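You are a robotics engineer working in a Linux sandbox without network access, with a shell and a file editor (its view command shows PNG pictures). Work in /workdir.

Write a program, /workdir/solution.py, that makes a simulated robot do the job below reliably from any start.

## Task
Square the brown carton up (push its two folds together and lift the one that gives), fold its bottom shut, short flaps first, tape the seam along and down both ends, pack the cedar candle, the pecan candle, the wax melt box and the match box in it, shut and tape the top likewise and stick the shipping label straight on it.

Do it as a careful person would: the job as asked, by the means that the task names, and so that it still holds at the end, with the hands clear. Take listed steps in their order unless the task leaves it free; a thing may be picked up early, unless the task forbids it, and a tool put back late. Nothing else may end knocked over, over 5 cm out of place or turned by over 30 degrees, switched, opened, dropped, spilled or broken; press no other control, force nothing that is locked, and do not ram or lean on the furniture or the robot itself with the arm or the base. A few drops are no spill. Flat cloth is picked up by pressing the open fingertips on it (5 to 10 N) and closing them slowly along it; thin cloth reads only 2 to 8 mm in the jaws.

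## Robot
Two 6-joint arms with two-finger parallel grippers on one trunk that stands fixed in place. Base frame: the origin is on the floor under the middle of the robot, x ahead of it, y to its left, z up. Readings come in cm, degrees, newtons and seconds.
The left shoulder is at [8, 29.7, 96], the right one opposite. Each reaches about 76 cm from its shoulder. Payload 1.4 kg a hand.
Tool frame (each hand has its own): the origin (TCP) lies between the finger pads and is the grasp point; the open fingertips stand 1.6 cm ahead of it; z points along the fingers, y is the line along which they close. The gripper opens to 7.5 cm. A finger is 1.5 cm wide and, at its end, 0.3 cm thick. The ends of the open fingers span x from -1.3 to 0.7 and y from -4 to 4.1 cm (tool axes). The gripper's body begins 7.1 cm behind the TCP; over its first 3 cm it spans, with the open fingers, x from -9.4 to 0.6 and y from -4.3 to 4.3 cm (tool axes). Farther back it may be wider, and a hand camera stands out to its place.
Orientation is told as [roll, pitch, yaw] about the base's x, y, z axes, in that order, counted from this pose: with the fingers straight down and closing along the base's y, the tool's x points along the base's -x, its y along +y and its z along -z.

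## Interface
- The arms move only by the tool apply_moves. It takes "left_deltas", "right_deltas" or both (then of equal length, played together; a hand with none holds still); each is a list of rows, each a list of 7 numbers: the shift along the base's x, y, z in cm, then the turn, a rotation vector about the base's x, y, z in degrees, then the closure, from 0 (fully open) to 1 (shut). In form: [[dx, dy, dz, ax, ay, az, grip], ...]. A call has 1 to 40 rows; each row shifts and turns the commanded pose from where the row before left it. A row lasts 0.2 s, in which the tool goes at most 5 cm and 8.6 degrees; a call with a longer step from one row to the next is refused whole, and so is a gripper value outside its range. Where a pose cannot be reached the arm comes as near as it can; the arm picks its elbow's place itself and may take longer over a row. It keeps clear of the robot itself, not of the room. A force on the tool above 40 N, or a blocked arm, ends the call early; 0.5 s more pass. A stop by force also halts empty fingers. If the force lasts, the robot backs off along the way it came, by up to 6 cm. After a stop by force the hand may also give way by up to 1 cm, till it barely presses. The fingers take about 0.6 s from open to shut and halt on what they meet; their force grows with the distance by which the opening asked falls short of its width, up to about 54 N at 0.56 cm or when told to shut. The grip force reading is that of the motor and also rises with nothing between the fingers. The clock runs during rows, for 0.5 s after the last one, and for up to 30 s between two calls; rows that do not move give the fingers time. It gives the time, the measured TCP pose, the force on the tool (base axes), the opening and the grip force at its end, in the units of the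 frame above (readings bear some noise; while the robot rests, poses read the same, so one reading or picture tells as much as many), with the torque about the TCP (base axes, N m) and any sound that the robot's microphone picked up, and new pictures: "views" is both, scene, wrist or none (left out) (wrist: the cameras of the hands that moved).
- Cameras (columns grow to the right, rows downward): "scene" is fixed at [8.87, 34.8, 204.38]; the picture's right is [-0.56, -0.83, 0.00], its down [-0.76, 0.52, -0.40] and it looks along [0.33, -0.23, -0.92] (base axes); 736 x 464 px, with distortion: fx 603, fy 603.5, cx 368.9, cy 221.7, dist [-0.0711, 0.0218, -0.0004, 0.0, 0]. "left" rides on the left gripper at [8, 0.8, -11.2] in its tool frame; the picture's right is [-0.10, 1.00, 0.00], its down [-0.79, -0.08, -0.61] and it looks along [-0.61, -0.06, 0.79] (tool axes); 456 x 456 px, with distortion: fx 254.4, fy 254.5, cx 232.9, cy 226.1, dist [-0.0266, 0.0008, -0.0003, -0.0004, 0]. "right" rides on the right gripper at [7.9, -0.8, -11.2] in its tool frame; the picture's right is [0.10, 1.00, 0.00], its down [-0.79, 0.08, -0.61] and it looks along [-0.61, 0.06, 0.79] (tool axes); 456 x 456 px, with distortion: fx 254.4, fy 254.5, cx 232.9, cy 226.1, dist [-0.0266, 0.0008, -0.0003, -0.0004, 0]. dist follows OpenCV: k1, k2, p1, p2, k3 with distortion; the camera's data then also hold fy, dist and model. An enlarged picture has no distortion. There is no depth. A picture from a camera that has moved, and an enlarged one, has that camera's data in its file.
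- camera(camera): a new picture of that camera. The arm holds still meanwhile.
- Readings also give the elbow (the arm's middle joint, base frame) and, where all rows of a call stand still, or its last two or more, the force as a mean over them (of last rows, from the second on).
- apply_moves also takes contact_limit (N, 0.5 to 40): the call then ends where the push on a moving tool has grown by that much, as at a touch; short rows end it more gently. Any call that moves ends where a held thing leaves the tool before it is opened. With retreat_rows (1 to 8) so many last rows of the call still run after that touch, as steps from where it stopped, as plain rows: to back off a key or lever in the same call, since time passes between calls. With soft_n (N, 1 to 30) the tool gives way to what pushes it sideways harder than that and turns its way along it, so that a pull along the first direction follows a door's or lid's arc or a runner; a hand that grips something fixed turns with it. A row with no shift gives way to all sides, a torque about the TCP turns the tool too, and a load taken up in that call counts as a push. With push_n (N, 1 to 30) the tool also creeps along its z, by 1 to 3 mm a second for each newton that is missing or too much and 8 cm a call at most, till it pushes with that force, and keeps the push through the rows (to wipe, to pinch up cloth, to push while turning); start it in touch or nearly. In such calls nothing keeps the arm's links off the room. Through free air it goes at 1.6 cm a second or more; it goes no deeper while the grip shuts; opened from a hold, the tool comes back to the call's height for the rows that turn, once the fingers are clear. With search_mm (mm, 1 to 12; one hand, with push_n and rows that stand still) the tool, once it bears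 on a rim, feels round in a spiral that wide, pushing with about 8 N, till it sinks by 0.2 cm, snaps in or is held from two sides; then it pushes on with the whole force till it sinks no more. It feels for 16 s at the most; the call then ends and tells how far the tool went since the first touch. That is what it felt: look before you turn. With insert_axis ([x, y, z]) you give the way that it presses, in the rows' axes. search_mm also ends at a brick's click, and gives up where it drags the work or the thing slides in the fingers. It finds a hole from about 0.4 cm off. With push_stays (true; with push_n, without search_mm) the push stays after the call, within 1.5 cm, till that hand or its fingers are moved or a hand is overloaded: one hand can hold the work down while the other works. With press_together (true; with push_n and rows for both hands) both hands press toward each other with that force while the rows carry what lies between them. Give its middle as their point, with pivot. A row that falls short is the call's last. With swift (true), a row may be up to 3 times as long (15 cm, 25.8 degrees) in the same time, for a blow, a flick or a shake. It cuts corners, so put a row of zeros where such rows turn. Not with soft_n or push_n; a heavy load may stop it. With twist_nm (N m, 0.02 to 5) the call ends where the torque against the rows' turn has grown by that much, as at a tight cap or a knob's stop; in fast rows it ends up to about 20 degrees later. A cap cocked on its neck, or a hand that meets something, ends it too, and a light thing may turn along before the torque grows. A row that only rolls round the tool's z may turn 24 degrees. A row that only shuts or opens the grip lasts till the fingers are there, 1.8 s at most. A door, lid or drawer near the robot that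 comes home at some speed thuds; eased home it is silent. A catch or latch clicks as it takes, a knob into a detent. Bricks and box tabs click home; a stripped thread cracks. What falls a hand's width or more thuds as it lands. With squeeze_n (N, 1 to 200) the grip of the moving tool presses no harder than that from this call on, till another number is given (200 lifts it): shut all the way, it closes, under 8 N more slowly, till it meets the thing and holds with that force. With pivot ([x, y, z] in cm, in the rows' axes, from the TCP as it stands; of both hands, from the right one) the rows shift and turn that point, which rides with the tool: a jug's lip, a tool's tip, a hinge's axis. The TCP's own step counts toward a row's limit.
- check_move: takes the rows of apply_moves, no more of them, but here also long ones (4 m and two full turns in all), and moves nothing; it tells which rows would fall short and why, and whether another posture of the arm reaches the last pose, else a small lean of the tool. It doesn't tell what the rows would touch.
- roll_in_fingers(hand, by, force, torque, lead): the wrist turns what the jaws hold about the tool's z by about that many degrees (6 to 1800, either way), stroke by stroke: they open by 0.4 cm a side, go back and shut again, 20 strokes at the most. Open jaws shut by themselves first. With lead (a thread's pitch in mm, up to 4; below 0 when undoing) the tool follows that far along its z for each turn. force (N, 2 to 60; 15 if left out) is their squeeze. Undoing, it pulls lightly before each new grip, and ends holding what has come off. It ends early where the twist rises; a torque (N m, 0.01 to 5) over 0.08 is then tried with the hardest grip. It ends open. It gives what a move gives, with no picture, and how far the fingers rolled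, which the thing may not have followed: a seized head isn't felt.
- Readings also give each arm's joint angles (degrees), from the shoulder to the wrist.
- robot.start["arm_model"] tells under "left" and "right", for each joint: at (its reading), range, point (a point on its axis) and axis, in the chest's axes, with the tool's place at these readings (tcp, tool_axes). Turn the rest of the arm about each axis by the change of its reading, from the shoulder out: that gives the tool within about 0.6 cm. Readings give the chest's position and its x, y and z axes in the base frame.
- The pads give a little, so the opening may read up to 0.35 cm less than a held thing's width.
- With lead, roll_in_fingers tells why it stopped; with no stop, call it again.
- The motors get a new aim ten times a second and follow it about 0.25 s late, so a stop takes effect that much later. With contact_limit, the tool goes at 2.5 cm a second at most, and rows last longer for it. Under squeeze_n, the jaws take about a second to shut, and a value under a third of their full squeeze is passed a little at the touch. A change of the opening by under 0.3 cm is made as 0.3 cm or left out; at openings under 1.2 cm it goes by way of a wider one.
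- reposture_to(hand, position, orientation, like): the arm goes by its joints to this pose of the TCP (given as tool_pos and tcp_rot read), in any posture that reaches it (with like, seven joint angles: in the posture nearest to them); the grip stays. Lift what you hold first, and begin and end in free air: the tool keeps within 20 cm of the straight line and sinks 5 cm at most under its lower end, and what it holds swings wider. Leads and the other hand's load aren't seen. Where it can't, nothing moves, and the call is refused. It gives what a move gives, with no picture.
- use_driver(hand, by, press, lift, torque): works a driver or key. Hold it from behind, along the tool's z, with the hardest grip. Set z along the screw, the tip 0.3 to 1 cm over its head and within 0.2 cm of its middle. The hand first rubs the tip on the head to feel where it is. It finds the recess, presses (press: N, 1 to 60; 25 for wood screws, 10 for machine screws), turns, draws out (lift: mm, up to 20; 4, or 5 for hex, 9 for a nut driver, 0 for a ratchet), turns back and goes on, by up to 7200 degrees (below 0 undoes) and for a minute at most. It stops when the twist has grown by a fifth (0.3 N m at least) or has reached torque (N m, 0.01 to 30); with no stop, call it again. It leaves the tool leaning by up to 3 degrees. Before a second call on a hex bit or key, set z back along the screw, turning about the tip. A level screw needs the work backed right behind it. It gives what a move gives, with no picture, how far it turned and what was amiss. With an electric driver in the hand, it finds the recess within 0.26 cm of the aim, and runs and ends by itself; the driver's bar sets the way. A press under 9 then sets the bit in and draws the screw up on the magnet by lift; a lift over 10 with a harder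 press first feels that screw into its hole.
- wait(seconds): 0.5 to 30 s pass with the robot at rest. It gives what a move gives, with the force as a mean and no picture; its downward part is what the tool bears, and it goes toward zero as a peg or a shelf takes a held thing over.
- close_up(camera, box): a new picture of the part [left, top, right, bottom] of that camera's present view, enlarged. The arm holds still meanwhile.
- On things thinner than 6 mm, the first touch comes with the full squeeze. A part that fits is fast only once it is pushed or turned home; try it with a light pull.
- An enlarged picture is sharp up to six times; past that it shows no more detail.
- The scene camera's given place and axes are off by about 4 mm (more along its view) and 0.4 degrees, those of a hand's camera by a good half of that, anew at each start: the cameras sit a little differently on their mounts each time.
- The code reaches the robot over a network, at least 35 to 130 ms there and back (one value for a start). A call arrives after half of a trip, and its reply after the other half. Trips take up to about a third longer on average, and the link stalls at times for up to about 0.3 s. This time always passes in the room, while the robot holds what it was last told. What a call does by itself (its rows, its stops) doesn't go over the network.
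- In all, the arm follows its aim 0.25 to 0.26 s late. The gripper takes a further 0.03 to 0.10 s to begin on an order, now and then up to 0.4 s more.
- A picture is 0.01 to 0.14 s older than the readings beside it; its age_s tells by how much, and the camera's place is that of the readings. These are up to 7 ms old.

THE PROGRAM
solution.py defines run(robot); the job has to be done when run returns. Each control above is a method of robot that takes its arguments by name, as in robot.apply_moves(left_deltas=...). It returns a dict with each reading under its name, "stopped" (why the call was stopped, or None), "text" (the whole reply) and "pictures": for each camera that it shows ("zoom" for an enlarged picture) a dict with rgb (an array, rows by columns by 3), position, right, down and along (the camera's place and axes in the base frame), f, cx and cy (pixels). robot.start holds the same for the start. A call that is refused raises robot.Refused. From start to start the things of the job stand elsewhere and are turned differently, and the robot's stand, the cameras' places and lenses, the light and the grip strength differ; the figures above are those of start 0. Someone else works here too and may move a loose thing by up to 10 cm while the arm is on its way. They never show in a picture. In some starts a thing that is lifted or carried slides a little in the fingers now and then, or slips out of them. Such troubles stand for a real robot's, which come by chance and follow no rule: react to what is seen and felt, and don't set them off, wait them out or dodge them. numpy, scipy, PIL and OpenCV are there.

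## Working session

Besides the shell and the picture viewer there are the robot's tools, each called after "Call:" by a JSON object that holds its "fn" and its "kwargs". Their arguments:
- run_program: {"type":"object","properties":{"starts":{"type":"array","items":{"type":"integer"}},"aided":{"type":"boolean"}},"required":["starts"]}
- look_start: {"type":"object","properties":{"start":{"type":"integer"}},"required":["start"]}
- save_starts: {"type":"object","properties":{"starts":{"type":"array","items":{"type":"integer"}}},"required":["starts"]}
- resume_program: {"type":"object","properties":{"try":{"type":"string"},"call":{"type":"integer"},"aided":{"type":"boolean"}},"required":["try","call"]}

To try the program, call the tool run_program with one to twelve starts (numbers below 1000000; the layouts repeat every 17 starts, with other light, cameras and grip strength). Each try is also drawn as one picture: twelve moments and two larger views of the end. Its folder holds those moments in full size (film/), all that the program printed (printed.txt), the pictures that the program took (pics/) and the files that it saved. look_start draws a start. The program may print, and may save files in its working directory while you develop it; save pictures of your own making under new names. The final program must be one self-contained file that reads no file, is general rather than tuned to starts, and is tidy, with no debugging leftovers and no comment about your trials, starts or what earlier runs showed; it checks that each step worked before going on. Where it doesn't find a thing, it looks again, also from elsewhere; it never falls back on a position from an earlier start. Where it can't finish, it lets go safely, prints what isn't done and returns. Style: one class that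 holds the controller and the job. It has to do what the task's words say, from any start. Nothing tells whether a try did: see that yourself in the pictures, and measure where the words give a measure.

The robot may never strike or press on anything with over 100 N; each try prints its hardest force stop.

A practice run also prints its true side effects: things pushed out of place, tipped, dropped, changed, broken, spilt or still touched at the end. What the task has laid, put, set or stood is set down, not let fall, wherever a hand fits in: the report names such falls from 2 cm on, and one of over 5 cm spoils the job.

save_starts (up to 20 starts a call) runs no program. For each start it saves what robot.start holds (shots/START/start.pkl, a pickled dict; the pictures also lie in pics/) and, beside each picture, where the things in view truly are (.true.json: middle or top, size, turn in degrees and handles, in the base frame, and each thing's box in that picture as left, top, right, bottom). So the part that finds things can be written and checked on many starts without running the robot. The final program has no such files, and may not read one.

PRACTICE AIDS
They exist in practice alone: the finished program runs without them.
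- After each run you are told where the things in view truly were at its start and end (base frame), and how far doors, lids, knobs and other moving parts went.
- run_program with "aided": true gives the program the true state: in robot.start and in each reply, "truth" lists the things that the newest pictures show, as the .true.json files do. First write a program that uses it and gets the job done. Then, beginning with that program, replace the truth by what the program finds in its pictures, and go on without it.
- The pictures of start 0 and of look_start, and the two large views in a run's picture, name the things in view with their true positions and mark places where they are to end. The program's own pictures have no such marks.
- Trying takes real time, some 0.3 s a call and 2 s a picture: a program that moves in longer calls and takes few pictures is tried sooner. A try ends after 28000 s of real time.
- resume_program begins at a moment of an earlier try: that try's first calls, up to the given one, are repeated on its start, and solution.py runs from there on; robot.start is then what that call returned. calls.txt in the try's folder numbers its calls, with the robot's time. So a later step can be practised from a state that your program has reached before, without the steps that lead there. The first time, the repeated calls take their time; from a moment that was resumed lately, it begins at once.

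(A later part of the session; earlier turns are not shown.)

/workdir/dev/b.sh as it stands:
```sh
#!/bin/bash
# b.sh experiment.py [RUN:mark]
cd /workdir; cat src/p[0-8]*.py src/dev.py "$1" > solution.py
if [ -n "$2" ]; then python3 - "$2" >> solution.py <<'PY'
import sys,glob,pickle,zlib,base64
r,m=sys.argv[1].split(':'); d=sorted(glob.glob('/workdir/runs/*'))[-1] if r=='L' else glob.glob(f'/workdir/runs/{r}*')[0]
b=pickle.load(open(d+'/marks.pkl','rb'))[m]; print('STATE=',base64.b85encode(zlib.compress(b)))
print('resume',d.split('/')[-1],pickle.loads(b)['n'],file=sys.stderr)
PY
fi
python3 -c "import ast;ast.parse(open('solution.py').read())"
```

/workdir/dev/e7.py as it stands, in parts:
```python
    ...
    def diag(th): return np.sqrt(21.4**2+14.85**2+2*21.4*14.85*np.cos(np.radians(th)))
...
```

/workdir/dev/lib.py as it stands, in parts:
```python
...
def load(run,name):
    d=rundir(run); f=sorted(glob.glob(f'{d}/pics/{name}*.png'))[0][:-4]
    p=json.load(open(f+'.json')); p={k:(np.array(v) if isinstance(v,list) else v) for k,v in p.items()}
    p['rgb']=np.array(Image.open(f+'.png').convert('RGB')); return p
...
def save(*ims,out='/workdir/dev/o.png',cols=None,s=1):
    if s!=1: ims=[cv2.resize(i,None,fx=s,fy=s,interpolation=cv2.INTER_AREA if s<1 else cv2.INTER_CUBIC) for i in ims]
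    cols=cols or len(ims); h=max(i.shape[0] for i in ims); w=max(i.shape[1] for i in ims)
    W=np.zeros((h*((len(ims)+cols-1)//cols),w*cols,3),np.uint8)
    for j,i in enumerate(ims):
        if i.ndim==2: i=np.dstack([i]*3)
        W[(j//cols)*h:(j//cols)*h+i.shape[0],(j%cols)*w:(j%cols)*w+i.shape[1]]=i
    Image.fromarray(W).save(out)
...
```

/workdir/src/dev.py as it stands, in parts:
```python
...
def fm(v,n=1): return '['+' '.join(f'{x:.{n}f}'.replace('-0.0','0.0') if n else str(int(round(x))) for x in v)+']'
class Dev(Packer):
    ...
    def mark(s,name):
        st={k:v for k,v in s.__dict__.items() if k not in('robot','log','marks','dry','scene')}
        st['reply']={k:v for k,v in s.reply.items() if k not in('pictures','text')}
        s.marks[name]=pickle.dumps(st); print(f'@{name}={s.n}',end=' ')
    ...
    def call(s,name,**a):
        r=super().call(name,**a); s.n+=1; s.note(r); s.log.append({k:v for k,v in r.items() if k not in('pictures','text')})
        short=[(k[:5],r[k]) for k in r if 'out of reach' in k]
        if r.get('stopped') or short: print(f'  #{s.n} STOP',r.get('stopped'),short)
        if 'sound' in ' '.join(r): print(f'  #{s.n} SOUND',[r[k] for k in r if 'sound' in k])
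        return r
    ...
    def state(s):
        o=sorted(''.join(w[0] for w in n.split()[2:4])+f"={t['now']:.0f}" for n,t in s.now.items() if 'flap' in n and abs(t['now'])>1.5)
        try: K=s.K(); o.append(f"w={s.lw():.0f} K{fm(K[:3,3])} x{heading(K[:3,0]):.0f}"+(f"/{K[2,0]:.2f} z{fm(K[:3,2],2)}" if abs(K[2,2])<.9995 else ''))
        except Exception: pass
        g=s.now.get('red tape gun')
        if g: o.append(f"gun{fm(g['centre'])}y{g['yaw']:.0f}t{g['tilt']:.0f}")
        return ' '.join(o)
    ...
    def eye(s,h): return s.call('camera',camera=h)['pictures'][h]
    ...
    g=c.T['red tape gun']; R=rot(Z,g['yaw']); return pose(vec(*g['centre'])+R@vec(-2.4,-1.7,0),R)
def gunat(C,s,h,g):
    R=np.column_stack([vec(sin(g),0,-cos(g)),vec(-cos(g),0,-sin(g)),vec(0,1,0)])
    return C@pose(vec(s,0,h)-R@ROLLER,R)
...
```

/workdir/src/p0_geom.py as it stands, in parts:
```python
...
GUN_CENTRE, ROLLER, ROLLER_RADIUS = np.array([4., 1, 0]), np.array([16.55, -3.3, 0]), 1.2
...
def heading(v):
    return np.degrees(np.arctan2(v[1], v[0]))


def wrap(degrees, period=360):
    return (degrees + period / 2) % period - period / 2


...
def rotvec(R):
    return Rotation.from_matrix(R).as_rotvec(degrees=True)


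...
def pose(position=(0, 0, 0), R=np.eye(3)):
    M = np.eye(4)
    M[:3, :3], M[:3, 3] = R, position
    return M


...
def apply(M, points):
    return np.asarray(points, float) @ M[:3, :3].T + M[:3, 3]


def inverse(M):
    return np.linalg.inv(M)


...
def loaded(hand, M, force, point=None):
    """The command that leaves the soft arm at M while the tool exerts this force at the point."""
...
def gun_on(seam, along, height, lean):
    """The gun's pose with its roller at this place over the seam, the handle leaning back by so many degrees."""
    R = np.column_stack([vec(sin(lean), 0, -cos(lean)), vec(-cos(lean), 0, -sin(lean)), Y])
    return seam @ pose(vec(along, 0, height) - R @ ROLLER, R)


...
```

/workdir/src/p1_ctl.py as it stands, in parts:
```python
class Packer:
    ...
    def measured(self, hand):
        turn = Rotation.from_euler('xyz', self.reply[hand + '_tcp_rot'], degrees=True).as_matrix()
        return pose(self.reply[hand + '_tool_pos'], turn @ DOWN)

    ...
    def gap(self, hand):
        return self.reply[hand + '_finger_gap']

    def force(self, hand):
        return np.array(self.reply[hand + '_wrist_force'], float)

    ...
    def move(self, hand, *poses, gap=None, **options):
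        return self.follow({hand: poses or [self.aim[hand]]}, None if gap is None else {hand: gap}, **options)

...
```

View /workdir/dev/o.png

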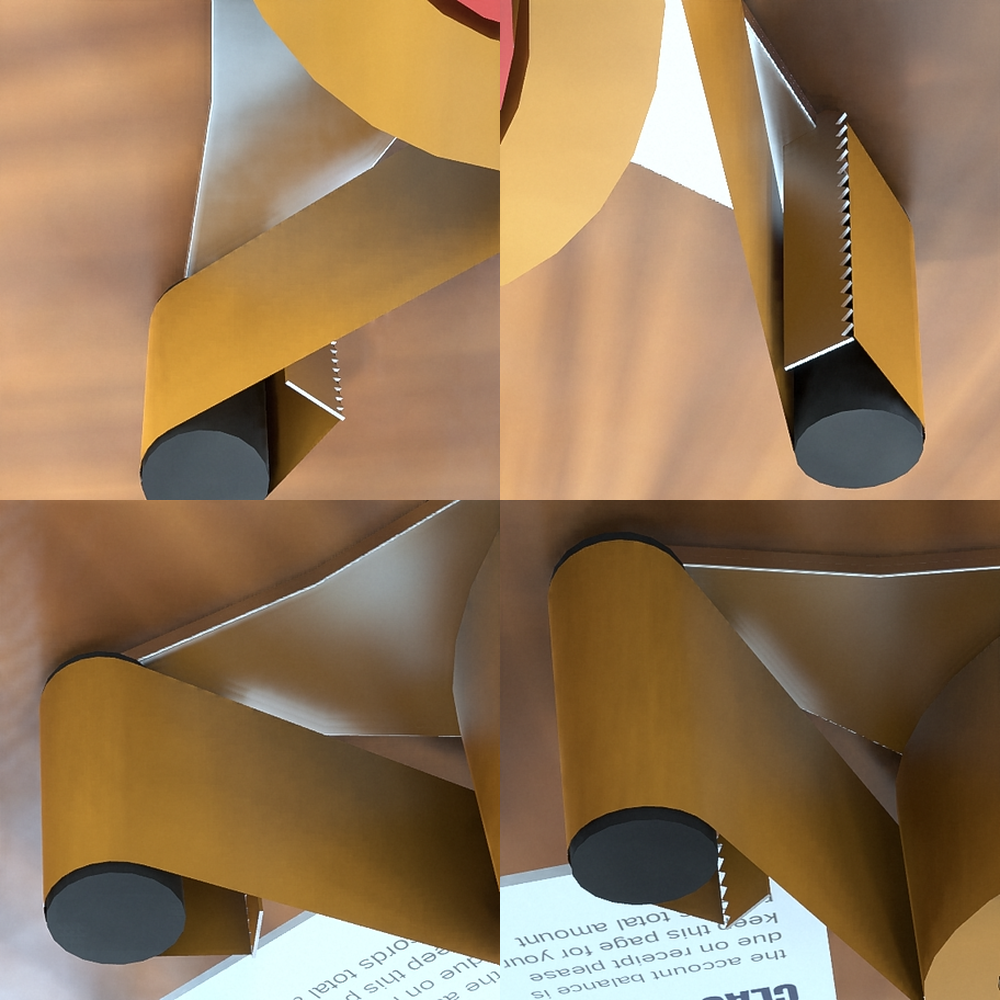

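```bash
cd /workdir; python3 - <<'E'
import pickle,glob,collections
C=collections.Counter()
for f in glob.glob('runs/*/replies.pkl'):
    for r in pickle.load(open(f,'rb')):
        for k in r:
            C[k]+=1
print(C)
L=pickle.load(open('runs/048_start5/replies.pkl','rb'))
for r in L[-6:]:
    for t in r.get('truth',[]):
        if 'gun' in t['name'] or t['name']=='brown carton': print(t)
print([t['name'] for t in L[-1]['truth']])
E
ls runs/048_start5/film; cat runs/048_start5/film/*.json 2>/dev/null | head -5
```

```text
Counter({'stopped': 907, 'truth': 905, 't': 542, 'left_tool_pos': 542, 'left_tcp_rot': 542, 'left_wrist_force': 542, 'left_wrist_torque': 542, 'left_finger_gap': 542, 'left_finger_force': 542, 'left_joint angles': 542, 'left_elbow': 542, 'right_tool_pos': 542, 'right_tcp_rot': 542, 'right_wrist_force': 542, 'right_wrist_torque': 542, 'right_finger_gap': 542, 'right_finger_force': 542, 'right_joint angles': 542, 'right_elbow': 542, 'chest position': 542, 'chest axes': 542, "left joints allow a turn about the tool's z of": 382, "right joints allow a turn about the tool's z of": 377, '1.81 times; it has an f, cx and cy of its own': 146, 'left_mean force': 108, 'right_mean force': 108, 'taken': 57, '2.01 times; it has an f, cx and cy of its own': 28, 'stops so far': 18, '1.91 times; it has an f, cx and cy of its own': 18, '1.76 times; it has an f, cx and cy of its own': 16, '1.78 times; it has an f, cx and cy of its own': 16, '1.96 times; it has an f, cx and cy of its own': 16, '1.99 times; it has an f, cx and cy of its own': 16, '1.77 times; it has an f, cx and cy of its own': 11, '3.80 times; it has an f, cx and cy of its own': 9, '3.28 times; it has an f, cx and cy of its own': 7, '2.97 times; it has an f, cx and cy of its own': 7, '2.26 times; it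 has an f, cx and cy of its own': 6, '1.98 times; it has an f, cx and cy of its own': 4, 'right hand out of reach, approached as far as the arm can': 3, '2.65 times; it has an f, cx and cy of its own': 3, '3.92 times; it has an f, cx and cy of its own': 2, 'stopped in row 8 (left hand)': 1, '2.28 times; it has an f, cx and cy of its own': 1, '3.79 times; it has an f, cx and cy of its own': 1, '3.91 times; it has an f, cx and cy of its own': 1, 'stopped in row 5 (left hand)': 1, 'stopped in row 7 (right hand)': 1, 'stopped in row 10 (left hand)': 1})
{'name': 'brown carton', 'centre': [44.0, -1.2, 88.4], 'size': [21.0, 10.1, 0.4], 'yaw': -95.0, 'tilt': 90, 'foot_top_z': [83.3, 93.4]}
{'name': 'red tape gun', 'centre': [57.5, 2.7, 114.7], 'size': [30.7, 12.5, 5.8], 'yaw': -67.0, 'tilt': 99, 'foot_top_z': [98.0, 131.5], 'handles': [[55.8, 8.4, 122.1]]}
{'name': 'brown carton', 'centre': [44.0, -1.2, 88.4], 'size': [21.0, 10.1, 0.4], 'yaw': -95.0, 'tilt': 90, 'foot_top_z': [83.3, 93.4]}
{'name': 'red tape gun', 'centre': [57.5, 2.7, 114.7], 'size': [30.7, 12.5, 5.8], 'yaw': -67.0, 'tilt': 99, 'foot_top_z': [98.0, 131.5], 'handles': [[55.8, 8.4, 122.1]]}
{'name': 'brown carton', 'centre': [44.0, -1.2, 88.4], 'size': [21.0, 10.1, 0.4], 'yaw': -95.0, 'tilt': 90, 'foot_top_z': [83.3, 93.4]}
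{'name': 'red tape gun', 'centre': [56.3, 3.1, 109.9], 'size': [30.7, 12.5, 5.8], 'yaw': -69.0, 'tilt': 98, 'foot_top_z': [93.1, 126.7], 'handles': [[54.8, 8.5, 117.5]]}
{'name': 'brown carton', 'centre': [44.0, -1.2, 88.4], 'size': [21.0, 10.1, 0.4], 'yaw': -95.0, 'tilt': 90, 'foot_top_z': [83.3, 93.4]}
{'name': 'red tape gun', 'centre': [56.3, 3.1, 109.9], 'size': [30.7, 12.5, 5.8], 'yaw': -69.0, 'tilt': 98, 'foot_top_z': [93.1, 126.7], 'handles': [[54.8, 8.5, 117.5]]}
{'name': 'brown carton', 'centre': [43.9, -1.2, 88.4], 'size': [21.0, 10.1, 0.4], 'yaw': -95.0, 'tilt': 90, 'foot_top_z': [83.3, 93.4]}
{'name': 'red tape gun', 'centre': [54.0, 12.9, 101.8], 'size': [30.7, 12.5, 5.8], 'yaw': -91.0, 'tilt': 89, 'foot_top_z': [85.4, 118.2], 'handles': [[53.9, 16.7, 110.6]]}
{'name': 'brown carton', 'centre': [43.9, -1.2, 88.4], 'size': [21.0, 10.1, 0.4], 'yaw': -95.0, 'tilt': 90, 'foot_top_z': [83.3, 93.4]}
{'name': 'red tape gun', 'centre': [54.0, 12.9, 101.8], 'size': [30.7, 12.5, 5.8], 'yaw': -91.0, 'tilt': 89, 'foot_top_z': [85.4, 118.2], 'handles': [[53.9, 16.7, 110.6]]}
['brown carton', 'cedar candle', 'brown carton inside', 'pecan candle', 'wax melt box', 'match box', 'shipping label', 'brown carton right bottom flap', 'red tape gun', 'brown carton right wall', 'brown carton front bottom flap', 'brown carton back bottom flap', 'brown carton back wall', 'brown carton left bottom flap', 'brown carton right top flap', 'brown carton left wall']
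00_184s.png
01_198s.png
02_212s.png
03_226s.png
04_241s.png
05_254s.png
06_268s.png
07_275s.png
08_290s.png
09_310s.png
10_326s.png
11_337s.png
```

View /workdir/runs/048_start5/film.png

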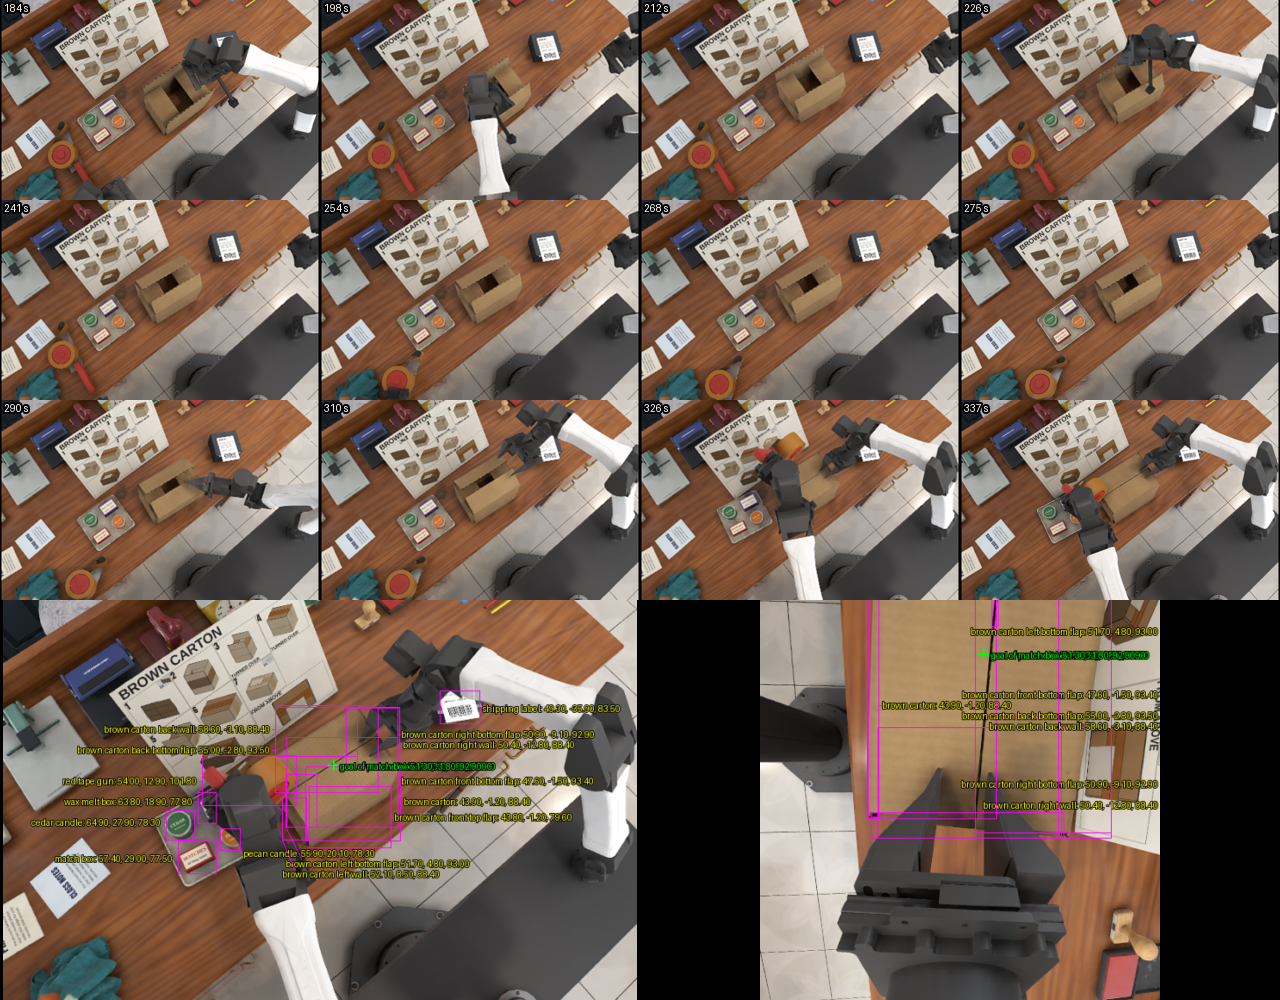

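```bash
cd /workdir; python3 - <<'E'
s=open('src/dev.py').read()
s=s.replace("def gunat(","""def gun_true(c,H0):
    from scipy.optimize import least_squares
    g=c.now.get('red tape gun')
    if c.dry or not g: return H0
    def H(p): return pose(H0[:3,3]+p[:3],Rotation.from_rotvec(p[3:],degrees=True).as_matrix()@H0[:3,:3])
    def res(p):
        M=H(p)
        return np.r_[(apply(M,(2.4,1.7,0))-g['centre'])/.04,(apply(M,(-6.95,0,0))-g['handles'][0])/.04,wrap(heading(M[:,0])-g['yaw'])*np.hypot(*M[:2,0])/.3,(np.degrees(np.arccos(M[2,2]))-g['tilt'])/.3,p[3:]/15]
    return H(least_squares(res,np.zeros(6)).x)
def gunat(""")
open('src/dev.py','w').write(s)
E
cat > dev/e21.py <<'E'
def experiment(c):
    K=c.K(); S=K@pose((0,0,-5.28),np.diag([1.,-1,-1]))
    def rep(tag):
        c.call('close_up',camera='scene',box=[215,120,425,260]); H=gun_true(c,c.measured('left')@inverse(c.grip)); L=inverse(S)@H
        print(c.n,tag,'roller',fm(apply(L,ROLLER)),f'lean {np.degrees(np.arctan2(L[0,0],-L[2,0])):.0f} side {np.degrees(np.arcsin(L[2,2])):.0f} yaw {np.degrees(np.arcsin(L[0,2])):.0f}','F',fm(c.force('left'),0),f'gap {c.gap("left"):.2f}',fm(rotvec((inverse(H)@c.measured('left')@inverse(c.grip))[:3,:3]),0),[n for n in c.now if 'tape' in n and 'gun' not in n],end=' ')
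        c.eye('right'); print(); return H
    H=rep('over'); G=inverse(H)@c.aim['left']
    def at(s,h,g,F=(0,0)):
        M=gun_on(S,s,h,g); return loaded('left',M@G,S[:3,0]*F[0]-Z*F[1],apply(M,ROLLER))
    c.move('left',at(3,3,-25),step=.7); H=rep('near'); G=inverse(H)@c.aim['left']
    c.move('left',at(2,1.2,-25),at(2,1.2,-25,(0,6)),step=.5,hold=3); rep('touch')
    c.move('left',at(2,1.2,-25,(0,14)),step=.5,hold=5); rep('press')
    c.move('left',at(5,1.2,-25,(0,14)),step=.4,hold=2); rep('go')
    c.move('left',at(5,1.2,-25,(0,6)),at(4,1.2,-65,(0,6)),step=.6,turn=3,hold=5); rep('low')
    c.move('left',at(7,1.2,-65,(0,6)),step=.4,hold=2); rep('go')
    c.move('left',at(7,1.2,-65),at(7,6,-50),step=.6,hold=2); rep('up')
E
dev/b.sh dev/e21.py 048:over; python3 dev/dry.py 5 | cut -c1-900
```

```text
193:l:carton front -1=-1.5 l:carton back -1=-1.3 l:carton left -1=-1.5 arms=0.7 l:carton front=-0.8 | 196:l:carton front=-3.2 l:carton front -1=-3.2 l:carton left -1=-3.2 arms=1.5 l:carton front 1=-0.3 l:carton left=-1.0 | 199:l:carton front=-2.8 l:carton front -1=-2.8 l:carton left=-2.4 l:carton left -1=-2.3 | 202:l:carton front=-3.3 l:carton front -1=-3.3 l:carton left=-2.8 l:carton left -1=-3.2 l:carton front 1=0.1 l:carton left 1=-0.1 l:carton back -1=-0.4 | 205:l:carton front -1=-1.0 l:carton back -1=-0.2 l:carton left=-1.3 l:carton left -1=-0.7 | 208:l:carton front -1=-1.3 l:carton back -1=-1.2 l:carton left=-1.4 l:carton left -1=-1.4 (23 calls)resume 048_start5 187
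```

Call:
{"fn": "resume_program", "kwargs": {"try": "048_start5", "call": 187, "aided": true}}

```text
start 5: the program ran to its end; ended at 358 s after 23 calls; force stops 0; side effects: order carton front bottom is still touched; order gun is still touched; picture: runs/049_start5/film.png
truly, at the start (base frame, cm): brown carton middle [46.2, 3.0, 76.2], turned -92.0 degrees; cedar candle middle [62.0, 29.4, 78.3], turned -91.0 degrees; brown carton inside top [41.7, 3.2, 83.6], turned -92.0 degrees; pecan candle middle [54.0, 20.6, 78.3], turned -91.0 degrees; wax melt box middle [62.0, 20.4, 77.8], turned -91.0 degrees; match box middle [54.0, 29.7, 77.5], turned -91.0 degrees; shipping label middle [49.3, -35.9, 83.5], turned -118.0 degrees; brown carton back bottom flap middle [36.8, -11.1, 77.1], turned to 0.0 degrees (shut 90.0, open 0.0); brown carton back wall middle [45.6, -11.5, 77.1], turned to 178.0 degrees (shut 90.0, open 0.0); brown carton front bottom flap middle [37.5, 3.4, 76.2], turned to 0.0 degrees (shut 90.0, open 0.0); brown carton left bottom flap middle [38.0, 6.6, 76.8], turned to 0.0 degrees (shut 90.0, open 0.0); brown carton left wall middle [46.3, 6.3, 76.8], turned to 2.0 degrees (shut 90.0, open 0.0); brown carton back top flap middle [54.3, -11.8, 77.1], turned to 0.0 degrees (shut 90.0, open 0.0); brown carton front top flap middle [55.0, 2.6, 76.2], turned to 0.0 degrees (shut 90.0, open 0.0); brown carton left top flap middle [54.7, 5.9, 76.8], turned to 0.0 degrees (shut 90.0, open 0.0); teal t-shirt middle [49.1, 63.9, 79.1], its own corners (two of the hem, then the upper outer ends) [[45.9, 62.8, 76.9], [48.5, 62.2, 76.1], [54.9, 55.3, 76.1], [46.4, 73.9, 76.2]], the middle of its top edge [53.4, 65.6,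 76.2], 21% lying open
truly, at the end (base frame, cm): brown carton middle [43.9, -1.2, 88.4], turned -95.0 degrees; brown carton inside top [51.3, -1.8, 92.9], turned -95.0 degrees; pecan candle middle [55.9, 20.1, 78.3], turned -99.0 degrees; shipping label middle [49.3, -35.9, 83.5], turned -118.0 degrees; brown carton right bottom flap middle [50.9, -9.2, 92.9], turned to 92.1 degrees (shut 90.0, open 0.0); red tape gun middle [52.5, 13.4, 112.6], turned -93.0 degrees; brown carton right wall middle [50.4, -12.8, 88.4], turned to 87.3 degrees (shut 90.0, open 0.0); brown carton front bottom flap middle [47.6, -1.5, 93.4], turned to 90.4 degrees (shut 90.0, open 0.0); brown carton back bottom flap middle [55.0, -2.8, 93.5], turned to 90.0 degrees (shut 90.0, open 0.0); brown carton back wall middle [58.7, -3.1, 88.4], turned to 92.7 degrees (shut 90.0, open 0.0); brown carton left bottom flap middle [51.7, 4.8, 93.0], turned to 91.3 degrees (shut 90.0, open 0.0); brown carton front top flap middle [43.8, -1.2, 79.6], turned to -1.5 degrees (shut 90.0, open 0.0); brown carton left wall middle [52.2, 8.5, 88.4], turned to 87.3 degrees (shut 90.0, open 0.0); brown carton left top flap middle [52.2, 8.5, 80.0], turned to -0.0 degrees (shut 90.0, open 0.0); label feeder middle [51.6, -37.1, 79.7], turned -118.0 degrees; leaflet middle [79.0, 1.9, 89.3], turned -90.0 degrees
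truly, parts that move: brown carton back bottom flap turns from 90 (shut) to 0 (open) degrees: 0 at the start, 0 to 90.4 on the way, 90 at the end; brown carton back wall turns from 90 (shut) to 0 (open) degrees: 178 at the start, 91.8 to 178 on the way, 92.7 at the end; brown carton front bottom flap turns from 90 (shut) to 0 (open) degrees: 0 at the start, 0 to 90.4 on the way, 90.4 at the end; brown carton left bottom flap turns from 90 (shut) to 0 (open) degrees: 0 at the start, 0 to 91.3 on the way, 91.3 at the end; brown carton left wall turns from 90 (shut) to 0 (open) degrees: 2 at the start, 2 to 88.2 on the way, 87.3 at the end; brown carton back top flap turns from 90 (shut) to 0 (open) degrees: 0 at the start, 0 to 4.4 on the way, 4.1 at the end; brown carton front top flap turns from 90 (shut) to 0 (open) degrees: 0 at the start, -1.8 to 0 on the way, -1.5 at the end; brown carton left top flap turns from 90 (shut) to 0 (open) degrees: 0 at the start, 0 to 0 on the way, -0 at the end
188 over roller [3.7 -8.4 6.3] lean -26 side -9 yaw -10 F [2 0 -6] gap 2.16 [2 -18 4] [] 
191 near roller [2.6 -0.3 3.9] lean -25 side -1 yaw 0 F [1 -1 -4] gap 2.16 [2 -18 3] [] 
194 touch roller [2.9 0.0 1.2] lean -24 side 0 yaw -0 F [2 0 5] gap 2.16 [2 -18 3] [] 
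197 press roller [2.8 0.4 1.2] lean -25 side 0 yaw -0 F [1 0 10] gap 2.16 [2 -20 1] [] 
200 go roller [3.8 0.9 1.1] lean -27 side 0 yaw 2 F [2 -2 10] gap 2.16 [0 -20 1] [] 
203 low roller [4.4 0.4 1.2] lean -66 side -1 yaw -0 F [0 -1 0] gap 2.16 [0 -19 1] [] 
206 go roller [7.0 0.7 1.2] lean -67 side -0 yaw -0 F [-3 -2 0] gap 2.16 [1 -19 1] [] 
209 up roller [7.3 -0.2 6.4] lean -53 side -1 yaw -1 F [-1 0 -5] gap 2.16 [1 -19 1] []
```

```bash
cd /workdir; python3 - <<'E'
from PIL import Image; import glob
f=sorted(glob.glob('runs/049*/pics/*right*.png'))[-6:]; z=sorted(glob.glob('runs/049*/pics/*zoom*.png'))[-1]
W=Image.new('RGB',(1140,760))
for i,x in enumerate([f[1],f[2],f[4],f[5]]): W.paste(Image.open(x).crop((60,0,400,340)).resize((380,380),Image.LANCZOS),(i%3*380,i//3*380))
W.paste(Image.open(z).resize((570,380)),(380,380))
W.save('dev/o.png')
E
```

```text
(no output)
```

View /workdir/dev/o.png

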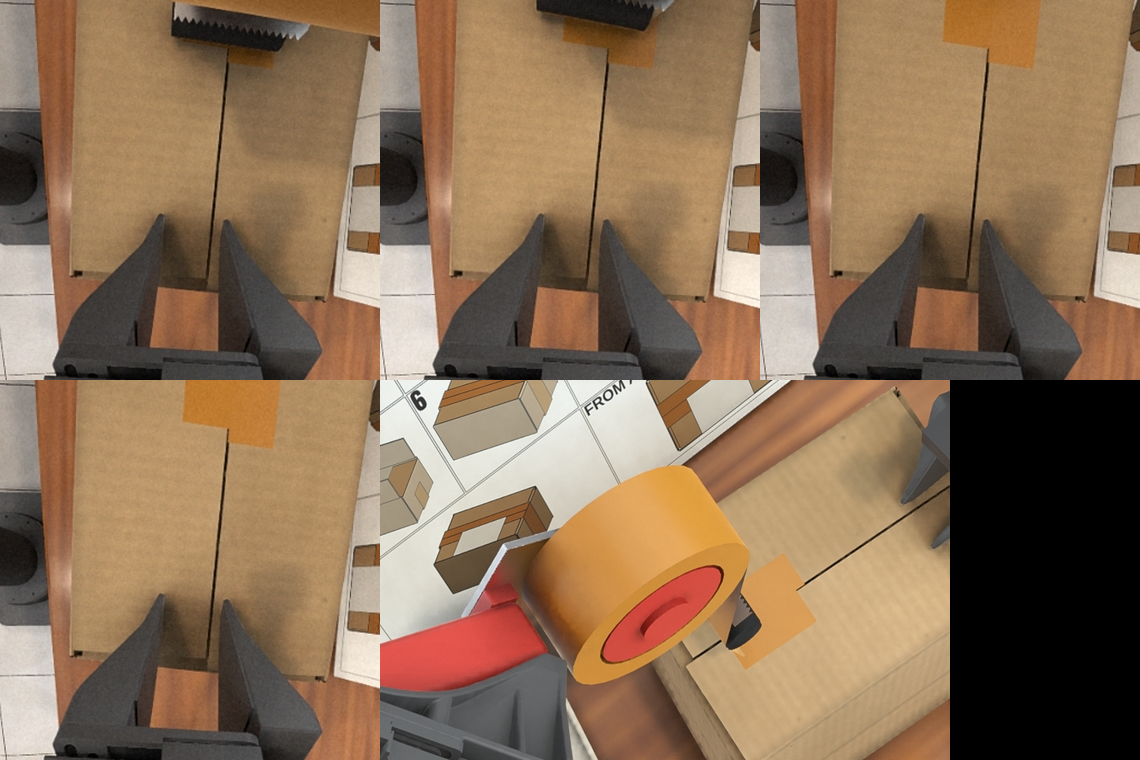

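```bash
cd /workdir; python3 - <<'E'
from PIL import Image; import glob
z=sorted(glob.glob('runs/049*/pics/*zoom*.png'))
print(Image.open(z[-1]).size)
W=Image.new('RGB',(1200,500))
for i,x in enumerate(z[-2:]): W.paste(Image.open(x).crop((340,190,640,440)).resize((600,500),Image.LANCZOS),(i*600,0))
W.save('dev/o.png')
E
```

```text
(736, 461)
```

View /workdir/dev/o.png

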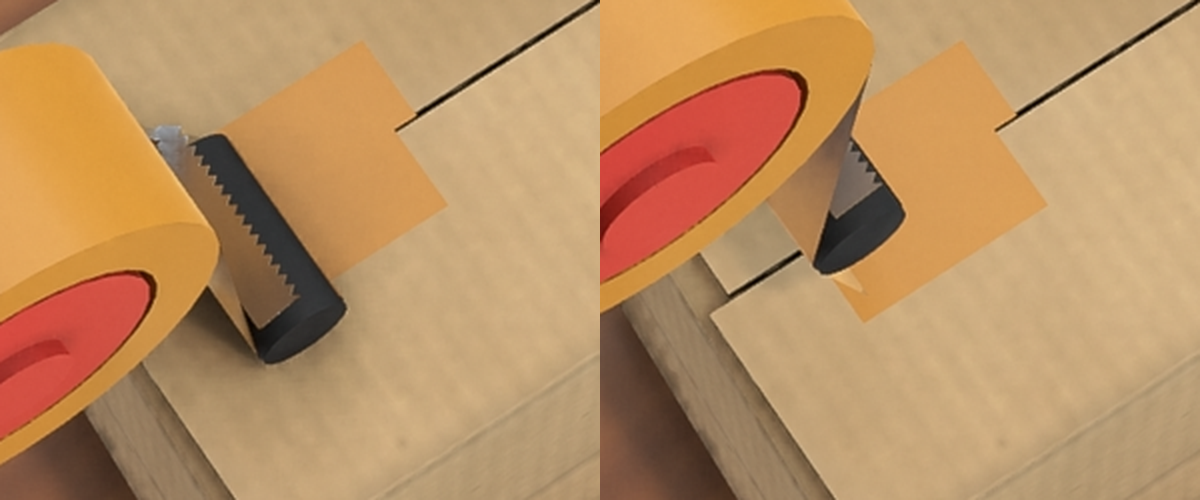

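```bash
cd /workdir; cat > dev/g.py <<'E'
class GunRig:
    def __init__(s,c,S): s.c=c; s.S=S; s.G=c.grip; s.box=[200,120,425,270]
    def rep(s,tag,cams=()):
        c=s.c; c.call('close_up',camera='scene',box=s.box); H=gun_true(c,c.measured('left')@inverse(s.G)); L=inverse(s.S)@H
        print(c.n,tag,'roller',fm(apply(L,ROLLER)),f'lean {np.degrees(np.arctan2(L[0,0],-L[2,0])):.0f} side {np.degrees(np.arcsin(L[2,2])):.0f} yaw {np.degrees(np.arcsin(L[0,2])):.0f}','F',fm(s.S[:3,:3].T@c.force('left'),0),fm(rotvec((inverse(H)@c.measured('left')@inverse(c.grip))[:3,:3]),0),c.state().split(' gun')[0],[n for n in c.now if 'tape' in n and 'gun' not in n] or '')
        for k in cams: c.eye(k)
        s.H=H
    def fix(s): s.G=inverse(s.H)@s.c.aim['left']
    def at(s,x,h,g,F=(0,0)):
        M=gun_on(s.S,x,h,g); return loaded('left',M@s.G,s.S[:3,0]*F[0]-Z*F[1],apply(M,ROLLER))
E
cat dev/g.py > dev/e22.py; cat >> dev/e22.py <<'E'
def experiment(c):
    K=c.K(); S=K@pose((0,0,-5.28),np.diag([1.,-1,-1])); r=GunRig(c,S); at=r.at
    r.rep('over'); r.fix(); c.move('left',at(3,3,-40),step=.7); r.rep('near',['left']); r.fix()
    c.move('left',at(2,1.2,-40),at(2,1.2,-40,(0,6)),step=.5,hold=3)
    c.move('left',at(2,1.2,-40,(2,6)),at(9,1.2,-55,(2,6)),step=.5,hold=1); r.rep('go')
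    c.move('left',at(10.85,1.2,-60,(2,5)),at(11.7,.85,-60,(-1,4)),at(12.05,0,-60,(-4,2)),step=.4,hold=1); r.rep('edge')
    c.move('left',at(12.05,-5,-60,(-4,2)),step=.4,hold=1); r.rep('down'); c.mark('down')
    c.move('left',at(12.05,-5,-40,(-3,2)),step=.6,turn=3,hold=1); r.rep('tilt')
    c.move('left',at(13.5,-5.5,-25,(0,3)),step=.6,turn=3,hold=1); r.rep('tilt')
    c.move('left',at(16,-6,-10,(0,3)),step=.6,turn=3,hold=1); r.rep('tilt')
    c.move('left',at(20,-2,-10),at(24,6,-30),step=.8,turn=3,hold=1); r.rep('away'); c.mark('away')
E
dev/b.sh dev/e22.py 048:over; python3 dev/dry.py 5 | sed 's/l:carton[^ ]* [a-z]*\( -\?1\)\?=[-0-9.]*//g' | cut -c1-900
```

```text
192:    | 193:     | 195:    | 197:    | 199:   | 201:    | 203:    | 205:    (19 calls)resume 048_start5 187
```

Call:
{"fn": "resume_program", "kwargs": {"try": "048_start5", "call": 187, "aided": true}}

```text
start 5: the program ran to its end; ended at 361 s after 19 calls; force stops 0; side effects: order carton front bottom is still touched; order gun is still touched; picture: runs/050_start5/film.png
truly, at the start (base frame, cm): brown carton middle [46.2, 3.0, 76.2], turned -92.0 degrees; cedar candle middle [62.0, 29.4, 78.3], turned -91.0 degrees; brown carton inside top [41.7, 3.2, 83.6], turned -92.0 degrees; pecan candle middle [54.0, 20.6, 78.3], turned -91.0 degrees; wax melt box middle [62.0, 20.4, 77.8], turned -91.0 degrees; match box middle [54.0, 29.7, 77.5], turned -91.0 degrees; shipping label middle [49.3, -35.9, 83.5], turned -118.0 degrees; brown carton back bottom flap middle [36.8, -11.1, 77.1], turned to 0.0 degrees (shut 90.0, open 0.0); brown carton back wall middle [45.6, -11.5, 77.1], turned to 178.0 degrees (shut 90.0, open 0.0); brown carton front bottom flap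 middle [37.5, 3.4, 76.2], turned to 0.0 degrees (shut 90.0, open 0.0); brown carton left bottom flap middle [38.0, 6.6, 76.8], turned to 0.0 degrees (shut 90.0, open 0.0); brown carton left wall middle [46.3, 6.3, 76.8], turned to 2.0 degrees (shut 90.0, open 0.0); brown carton back top flap middle [54.3, -11.8, 77.1], turned to 0.0 degrees (shut 90.0, open 0.0); brown carton front top flap middle [55.0, 2.6, 76.2], turned to 0.0 degrees (shut 90.0, open 0.0); brown carton left top flap middle [54.7, 5.9, 76.8], turned to 0.0 degrees (shut 90.0, open 0.0); teal t-shirt middle [49.1, 63.9, 79.1], its own corners (two of the hem, then the upper outer ends) [[45.9, 62.8, 76.9], [48.5, 62.2, 76.1], [54.9, 55.3, 76.1], [46.4, 73.9, 76.2]], the middle of its top edge [53.4, 65.6, 76.2], 21% lying open
truly, at the end (base frame, cm): brown carton middle [44.0, -1.2, 88.4], turned -95.0 degrees; brown carton inside top [51.4, -1.9, 92.9], turned -95.0 degrees; pecan candle middle [55.9, 20.1, 78.3], turned -99.0 degrees; match box middle [57.4, 29.0, 77.5], turned -100.0 degrees; shipping label middle [49.3, -35.9, 83.5], turned -118.0 degrees; brown carton right bottom flap middle [50.9, -9.2, 92.9], turned to 92.1 degrees (shut 90.0, open 0.0); red tape gun middle [53.2, 24.7, 115.4], turned -99.0 degrees; brown carton right wall middle [50.5, -12.8, 88.4], turned to 87.3 degrees (shut 90.0, open 0.0); brown carton front bottom flap middle [47.7, -1.5, 93.4], turned to 90.4 degrees (shut 90.0, open 0.0); brown carton back bottom flap middle [55.0, -2.8, 93.4], turned to 90.2 degrees (shut 90.0, open 0.0); brown carton back wall middle [58.7, -3.1, 88.4], turned to 92.7 degrees (shut 90.0, open 0.0); brown carton left bottom flap middle [51.8, 4.8, 93.0], turned to 91.3 degrees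 (shut 90.0, open 0.0); brown carton front top flap middle [43.9, -1.2, 79.6], turned to -1.7 degrees (shut 90.0, open 0.0); brown carton left wall middle [52.2, 8.5, 88.4], turned to 87.3 degrees (shut 90.0, open 0.0); brown carton left top flap middle [52.2, 8.5, 80.0], turned to -0.0 degrees (shut 90.0, open 0.0); label feeder middle [51.6, -37.1, 79.7], turned -118.0 degrees
truly, parts that move: brown carton back bottom flap turns from 90 (shut) to 0 (open) degrees: 0 at the start, 0 to 90.4 on the way, 90.2 at the end; brown carton back wall turns from 90 (shut) to 0 (open) degrees: 178 at the start, 92.7 to 178 on the way, 92.7 at the end; brown carton front bottom flap turns from 90 (shut) to 0 (open) degrees: 0 at the start, 0 to 90.4 on the way, 90.4 at the end; brown carton left bottom flap turns from 90 (shut) to 0 (open) degrees: 0 at the start, 0 to 91.3 on the way, 91.3 at the end; brown carton left wall turns from 90 (shut) to 0 (open) degrees: 2 at the start, 2 to 87.3 on the way, 87.3 at the end; brown carton back top flap turns from 90 (shut) to 0 (open) degrees: 0 at the start, 0 to 0 on the way, 0 at the end; brown carton front top flap turns from 90 (shut) to 0 (open) degrees: 0 at the start, -1.8 to 0 on the way, -1.7 at the end; brown carton left top flap turns from 90 (shut) to 0 (open) degrees: 0 at the start, 0 to 0 on the way, -0 at the end
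188 over roller [3.7 -8.4 6.3] lean -26 side -9 yaw -10 F [0 -2 -6] [2 -18 4] bb=89 fb=90 ft=-2 lb=91 rb=92 w=87 K[51.4 -2.1 88.4] x85 
190 near roller [3.3 0.1 3.6] lean -40 side 0 yaw -1 F [-1 -3 -3] [2 -17 3] bb=89 fb=90 ft=-2 lb=91 rb=92 w=87 K[51.4 -2.1 88.4] x85 
194 go roller [10.3 -0.1 1.2] lean -55 side 0 yaw -1 F [-1 0 2] [1 -16 1] bb=90 fb=90 ft=-2 lb=91 rb=92 w=87 K[51.4 -2.1 88.4] x85 
196 edge roller [11.5 1.2 0.5] lean -62 side 2 yaw 2 F [2 -1 -3] [2 -17 3] bb=90 fb=90 ft=-2 lb=91 rb=92 w=87 K[51.4 -2.1 88.4] x85 
198 down roller [12.1 1.8 -4.2] lean -62 side 2 yaw 3 F [3 -1 -4] [2 -15 4] bb=90 fb=90 ft=-2 lb=91 rb=92 w=87 K[51.4 -2.1 88.4] x85 
@down=198 200 tilt roller [12.2 2.6 -6.5] lean -41 side 5 yaw 3 F [2 -1 -6] [2 -15 5] bb=90 fb=90 ft=-2 lb=91 rb=92 w=87 K[51.4 -2.1 88.4] x85 
202 tilt roller [15.4 2.7 -7.3] lean -23 side 6 yaw 2 F [1 1 -5] [2 -15 5] bb=90 fb=90 ft=-2 lb=91 rb=92 w=87 K[51.4 -2.1 88.4] x85 
204 tilt roller [17.6 2.0 -6.5] lean -8 side 4 yaw 1 F [2 2 -4] [2 -15 4] bb=90 fb=90 ft=-2 lb=91 rb=92 w=87 K[51.4 -2.1 88.4] x85 
206 away roller [24.6 0.7 6.9] lean -28 side 1 yaw 2 F [-1 2 -8] [2 -15 4] bb=90 fb=90 ft=-2 lb=91 rb=92 w=87 K[51.4 -2.1 88.4] x85 
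@away=206
```

```bash
cd /workdir; python3 - <<'E'
from PIL import Image; import glob
z=sorted(glob.glob('runs/050*/pics/*zoom*.png'))
W=Image.new('RGB',(1200,800))
for i,x in enumerate(z[-5:]): W.paste(Image.open(x).crop((200,60,600,460)),(i%3*400,i//3*400))
W.paste(Image.open(sorted(glob.glob('runs/050*/pics/*left*.png'))[-1]).resize((400,400)),(800,400))
W.save('dev/o.png')
E
```

```text
(no output)
```

View /workdir/dev/o.png

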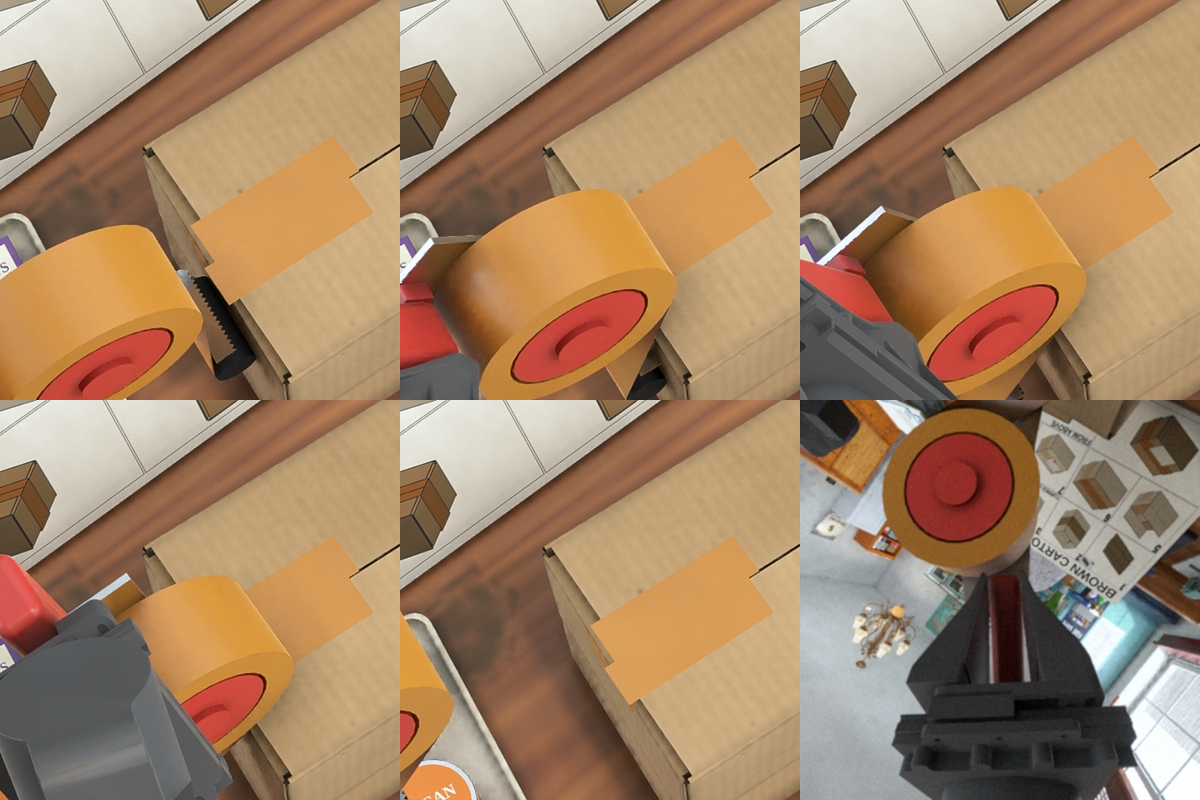

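```bash
cd /workdir; python3 - <<'E'
from PIL import Image; import glob
z=sorted(glob.glob('runs/050*/pics/*zoom*.png'))
W=Image.new('RGB',(1200,400))
for i,x in enumerate([z[-6],z[-5],z[-1]]): W.paste(Image.open(x).crop((330,230,490,390)).resize((400,400),Image.BICUBIC),(i%3*400,i//3*400))
W.save('dev/o.png')
E
```

```text
(no output)
```

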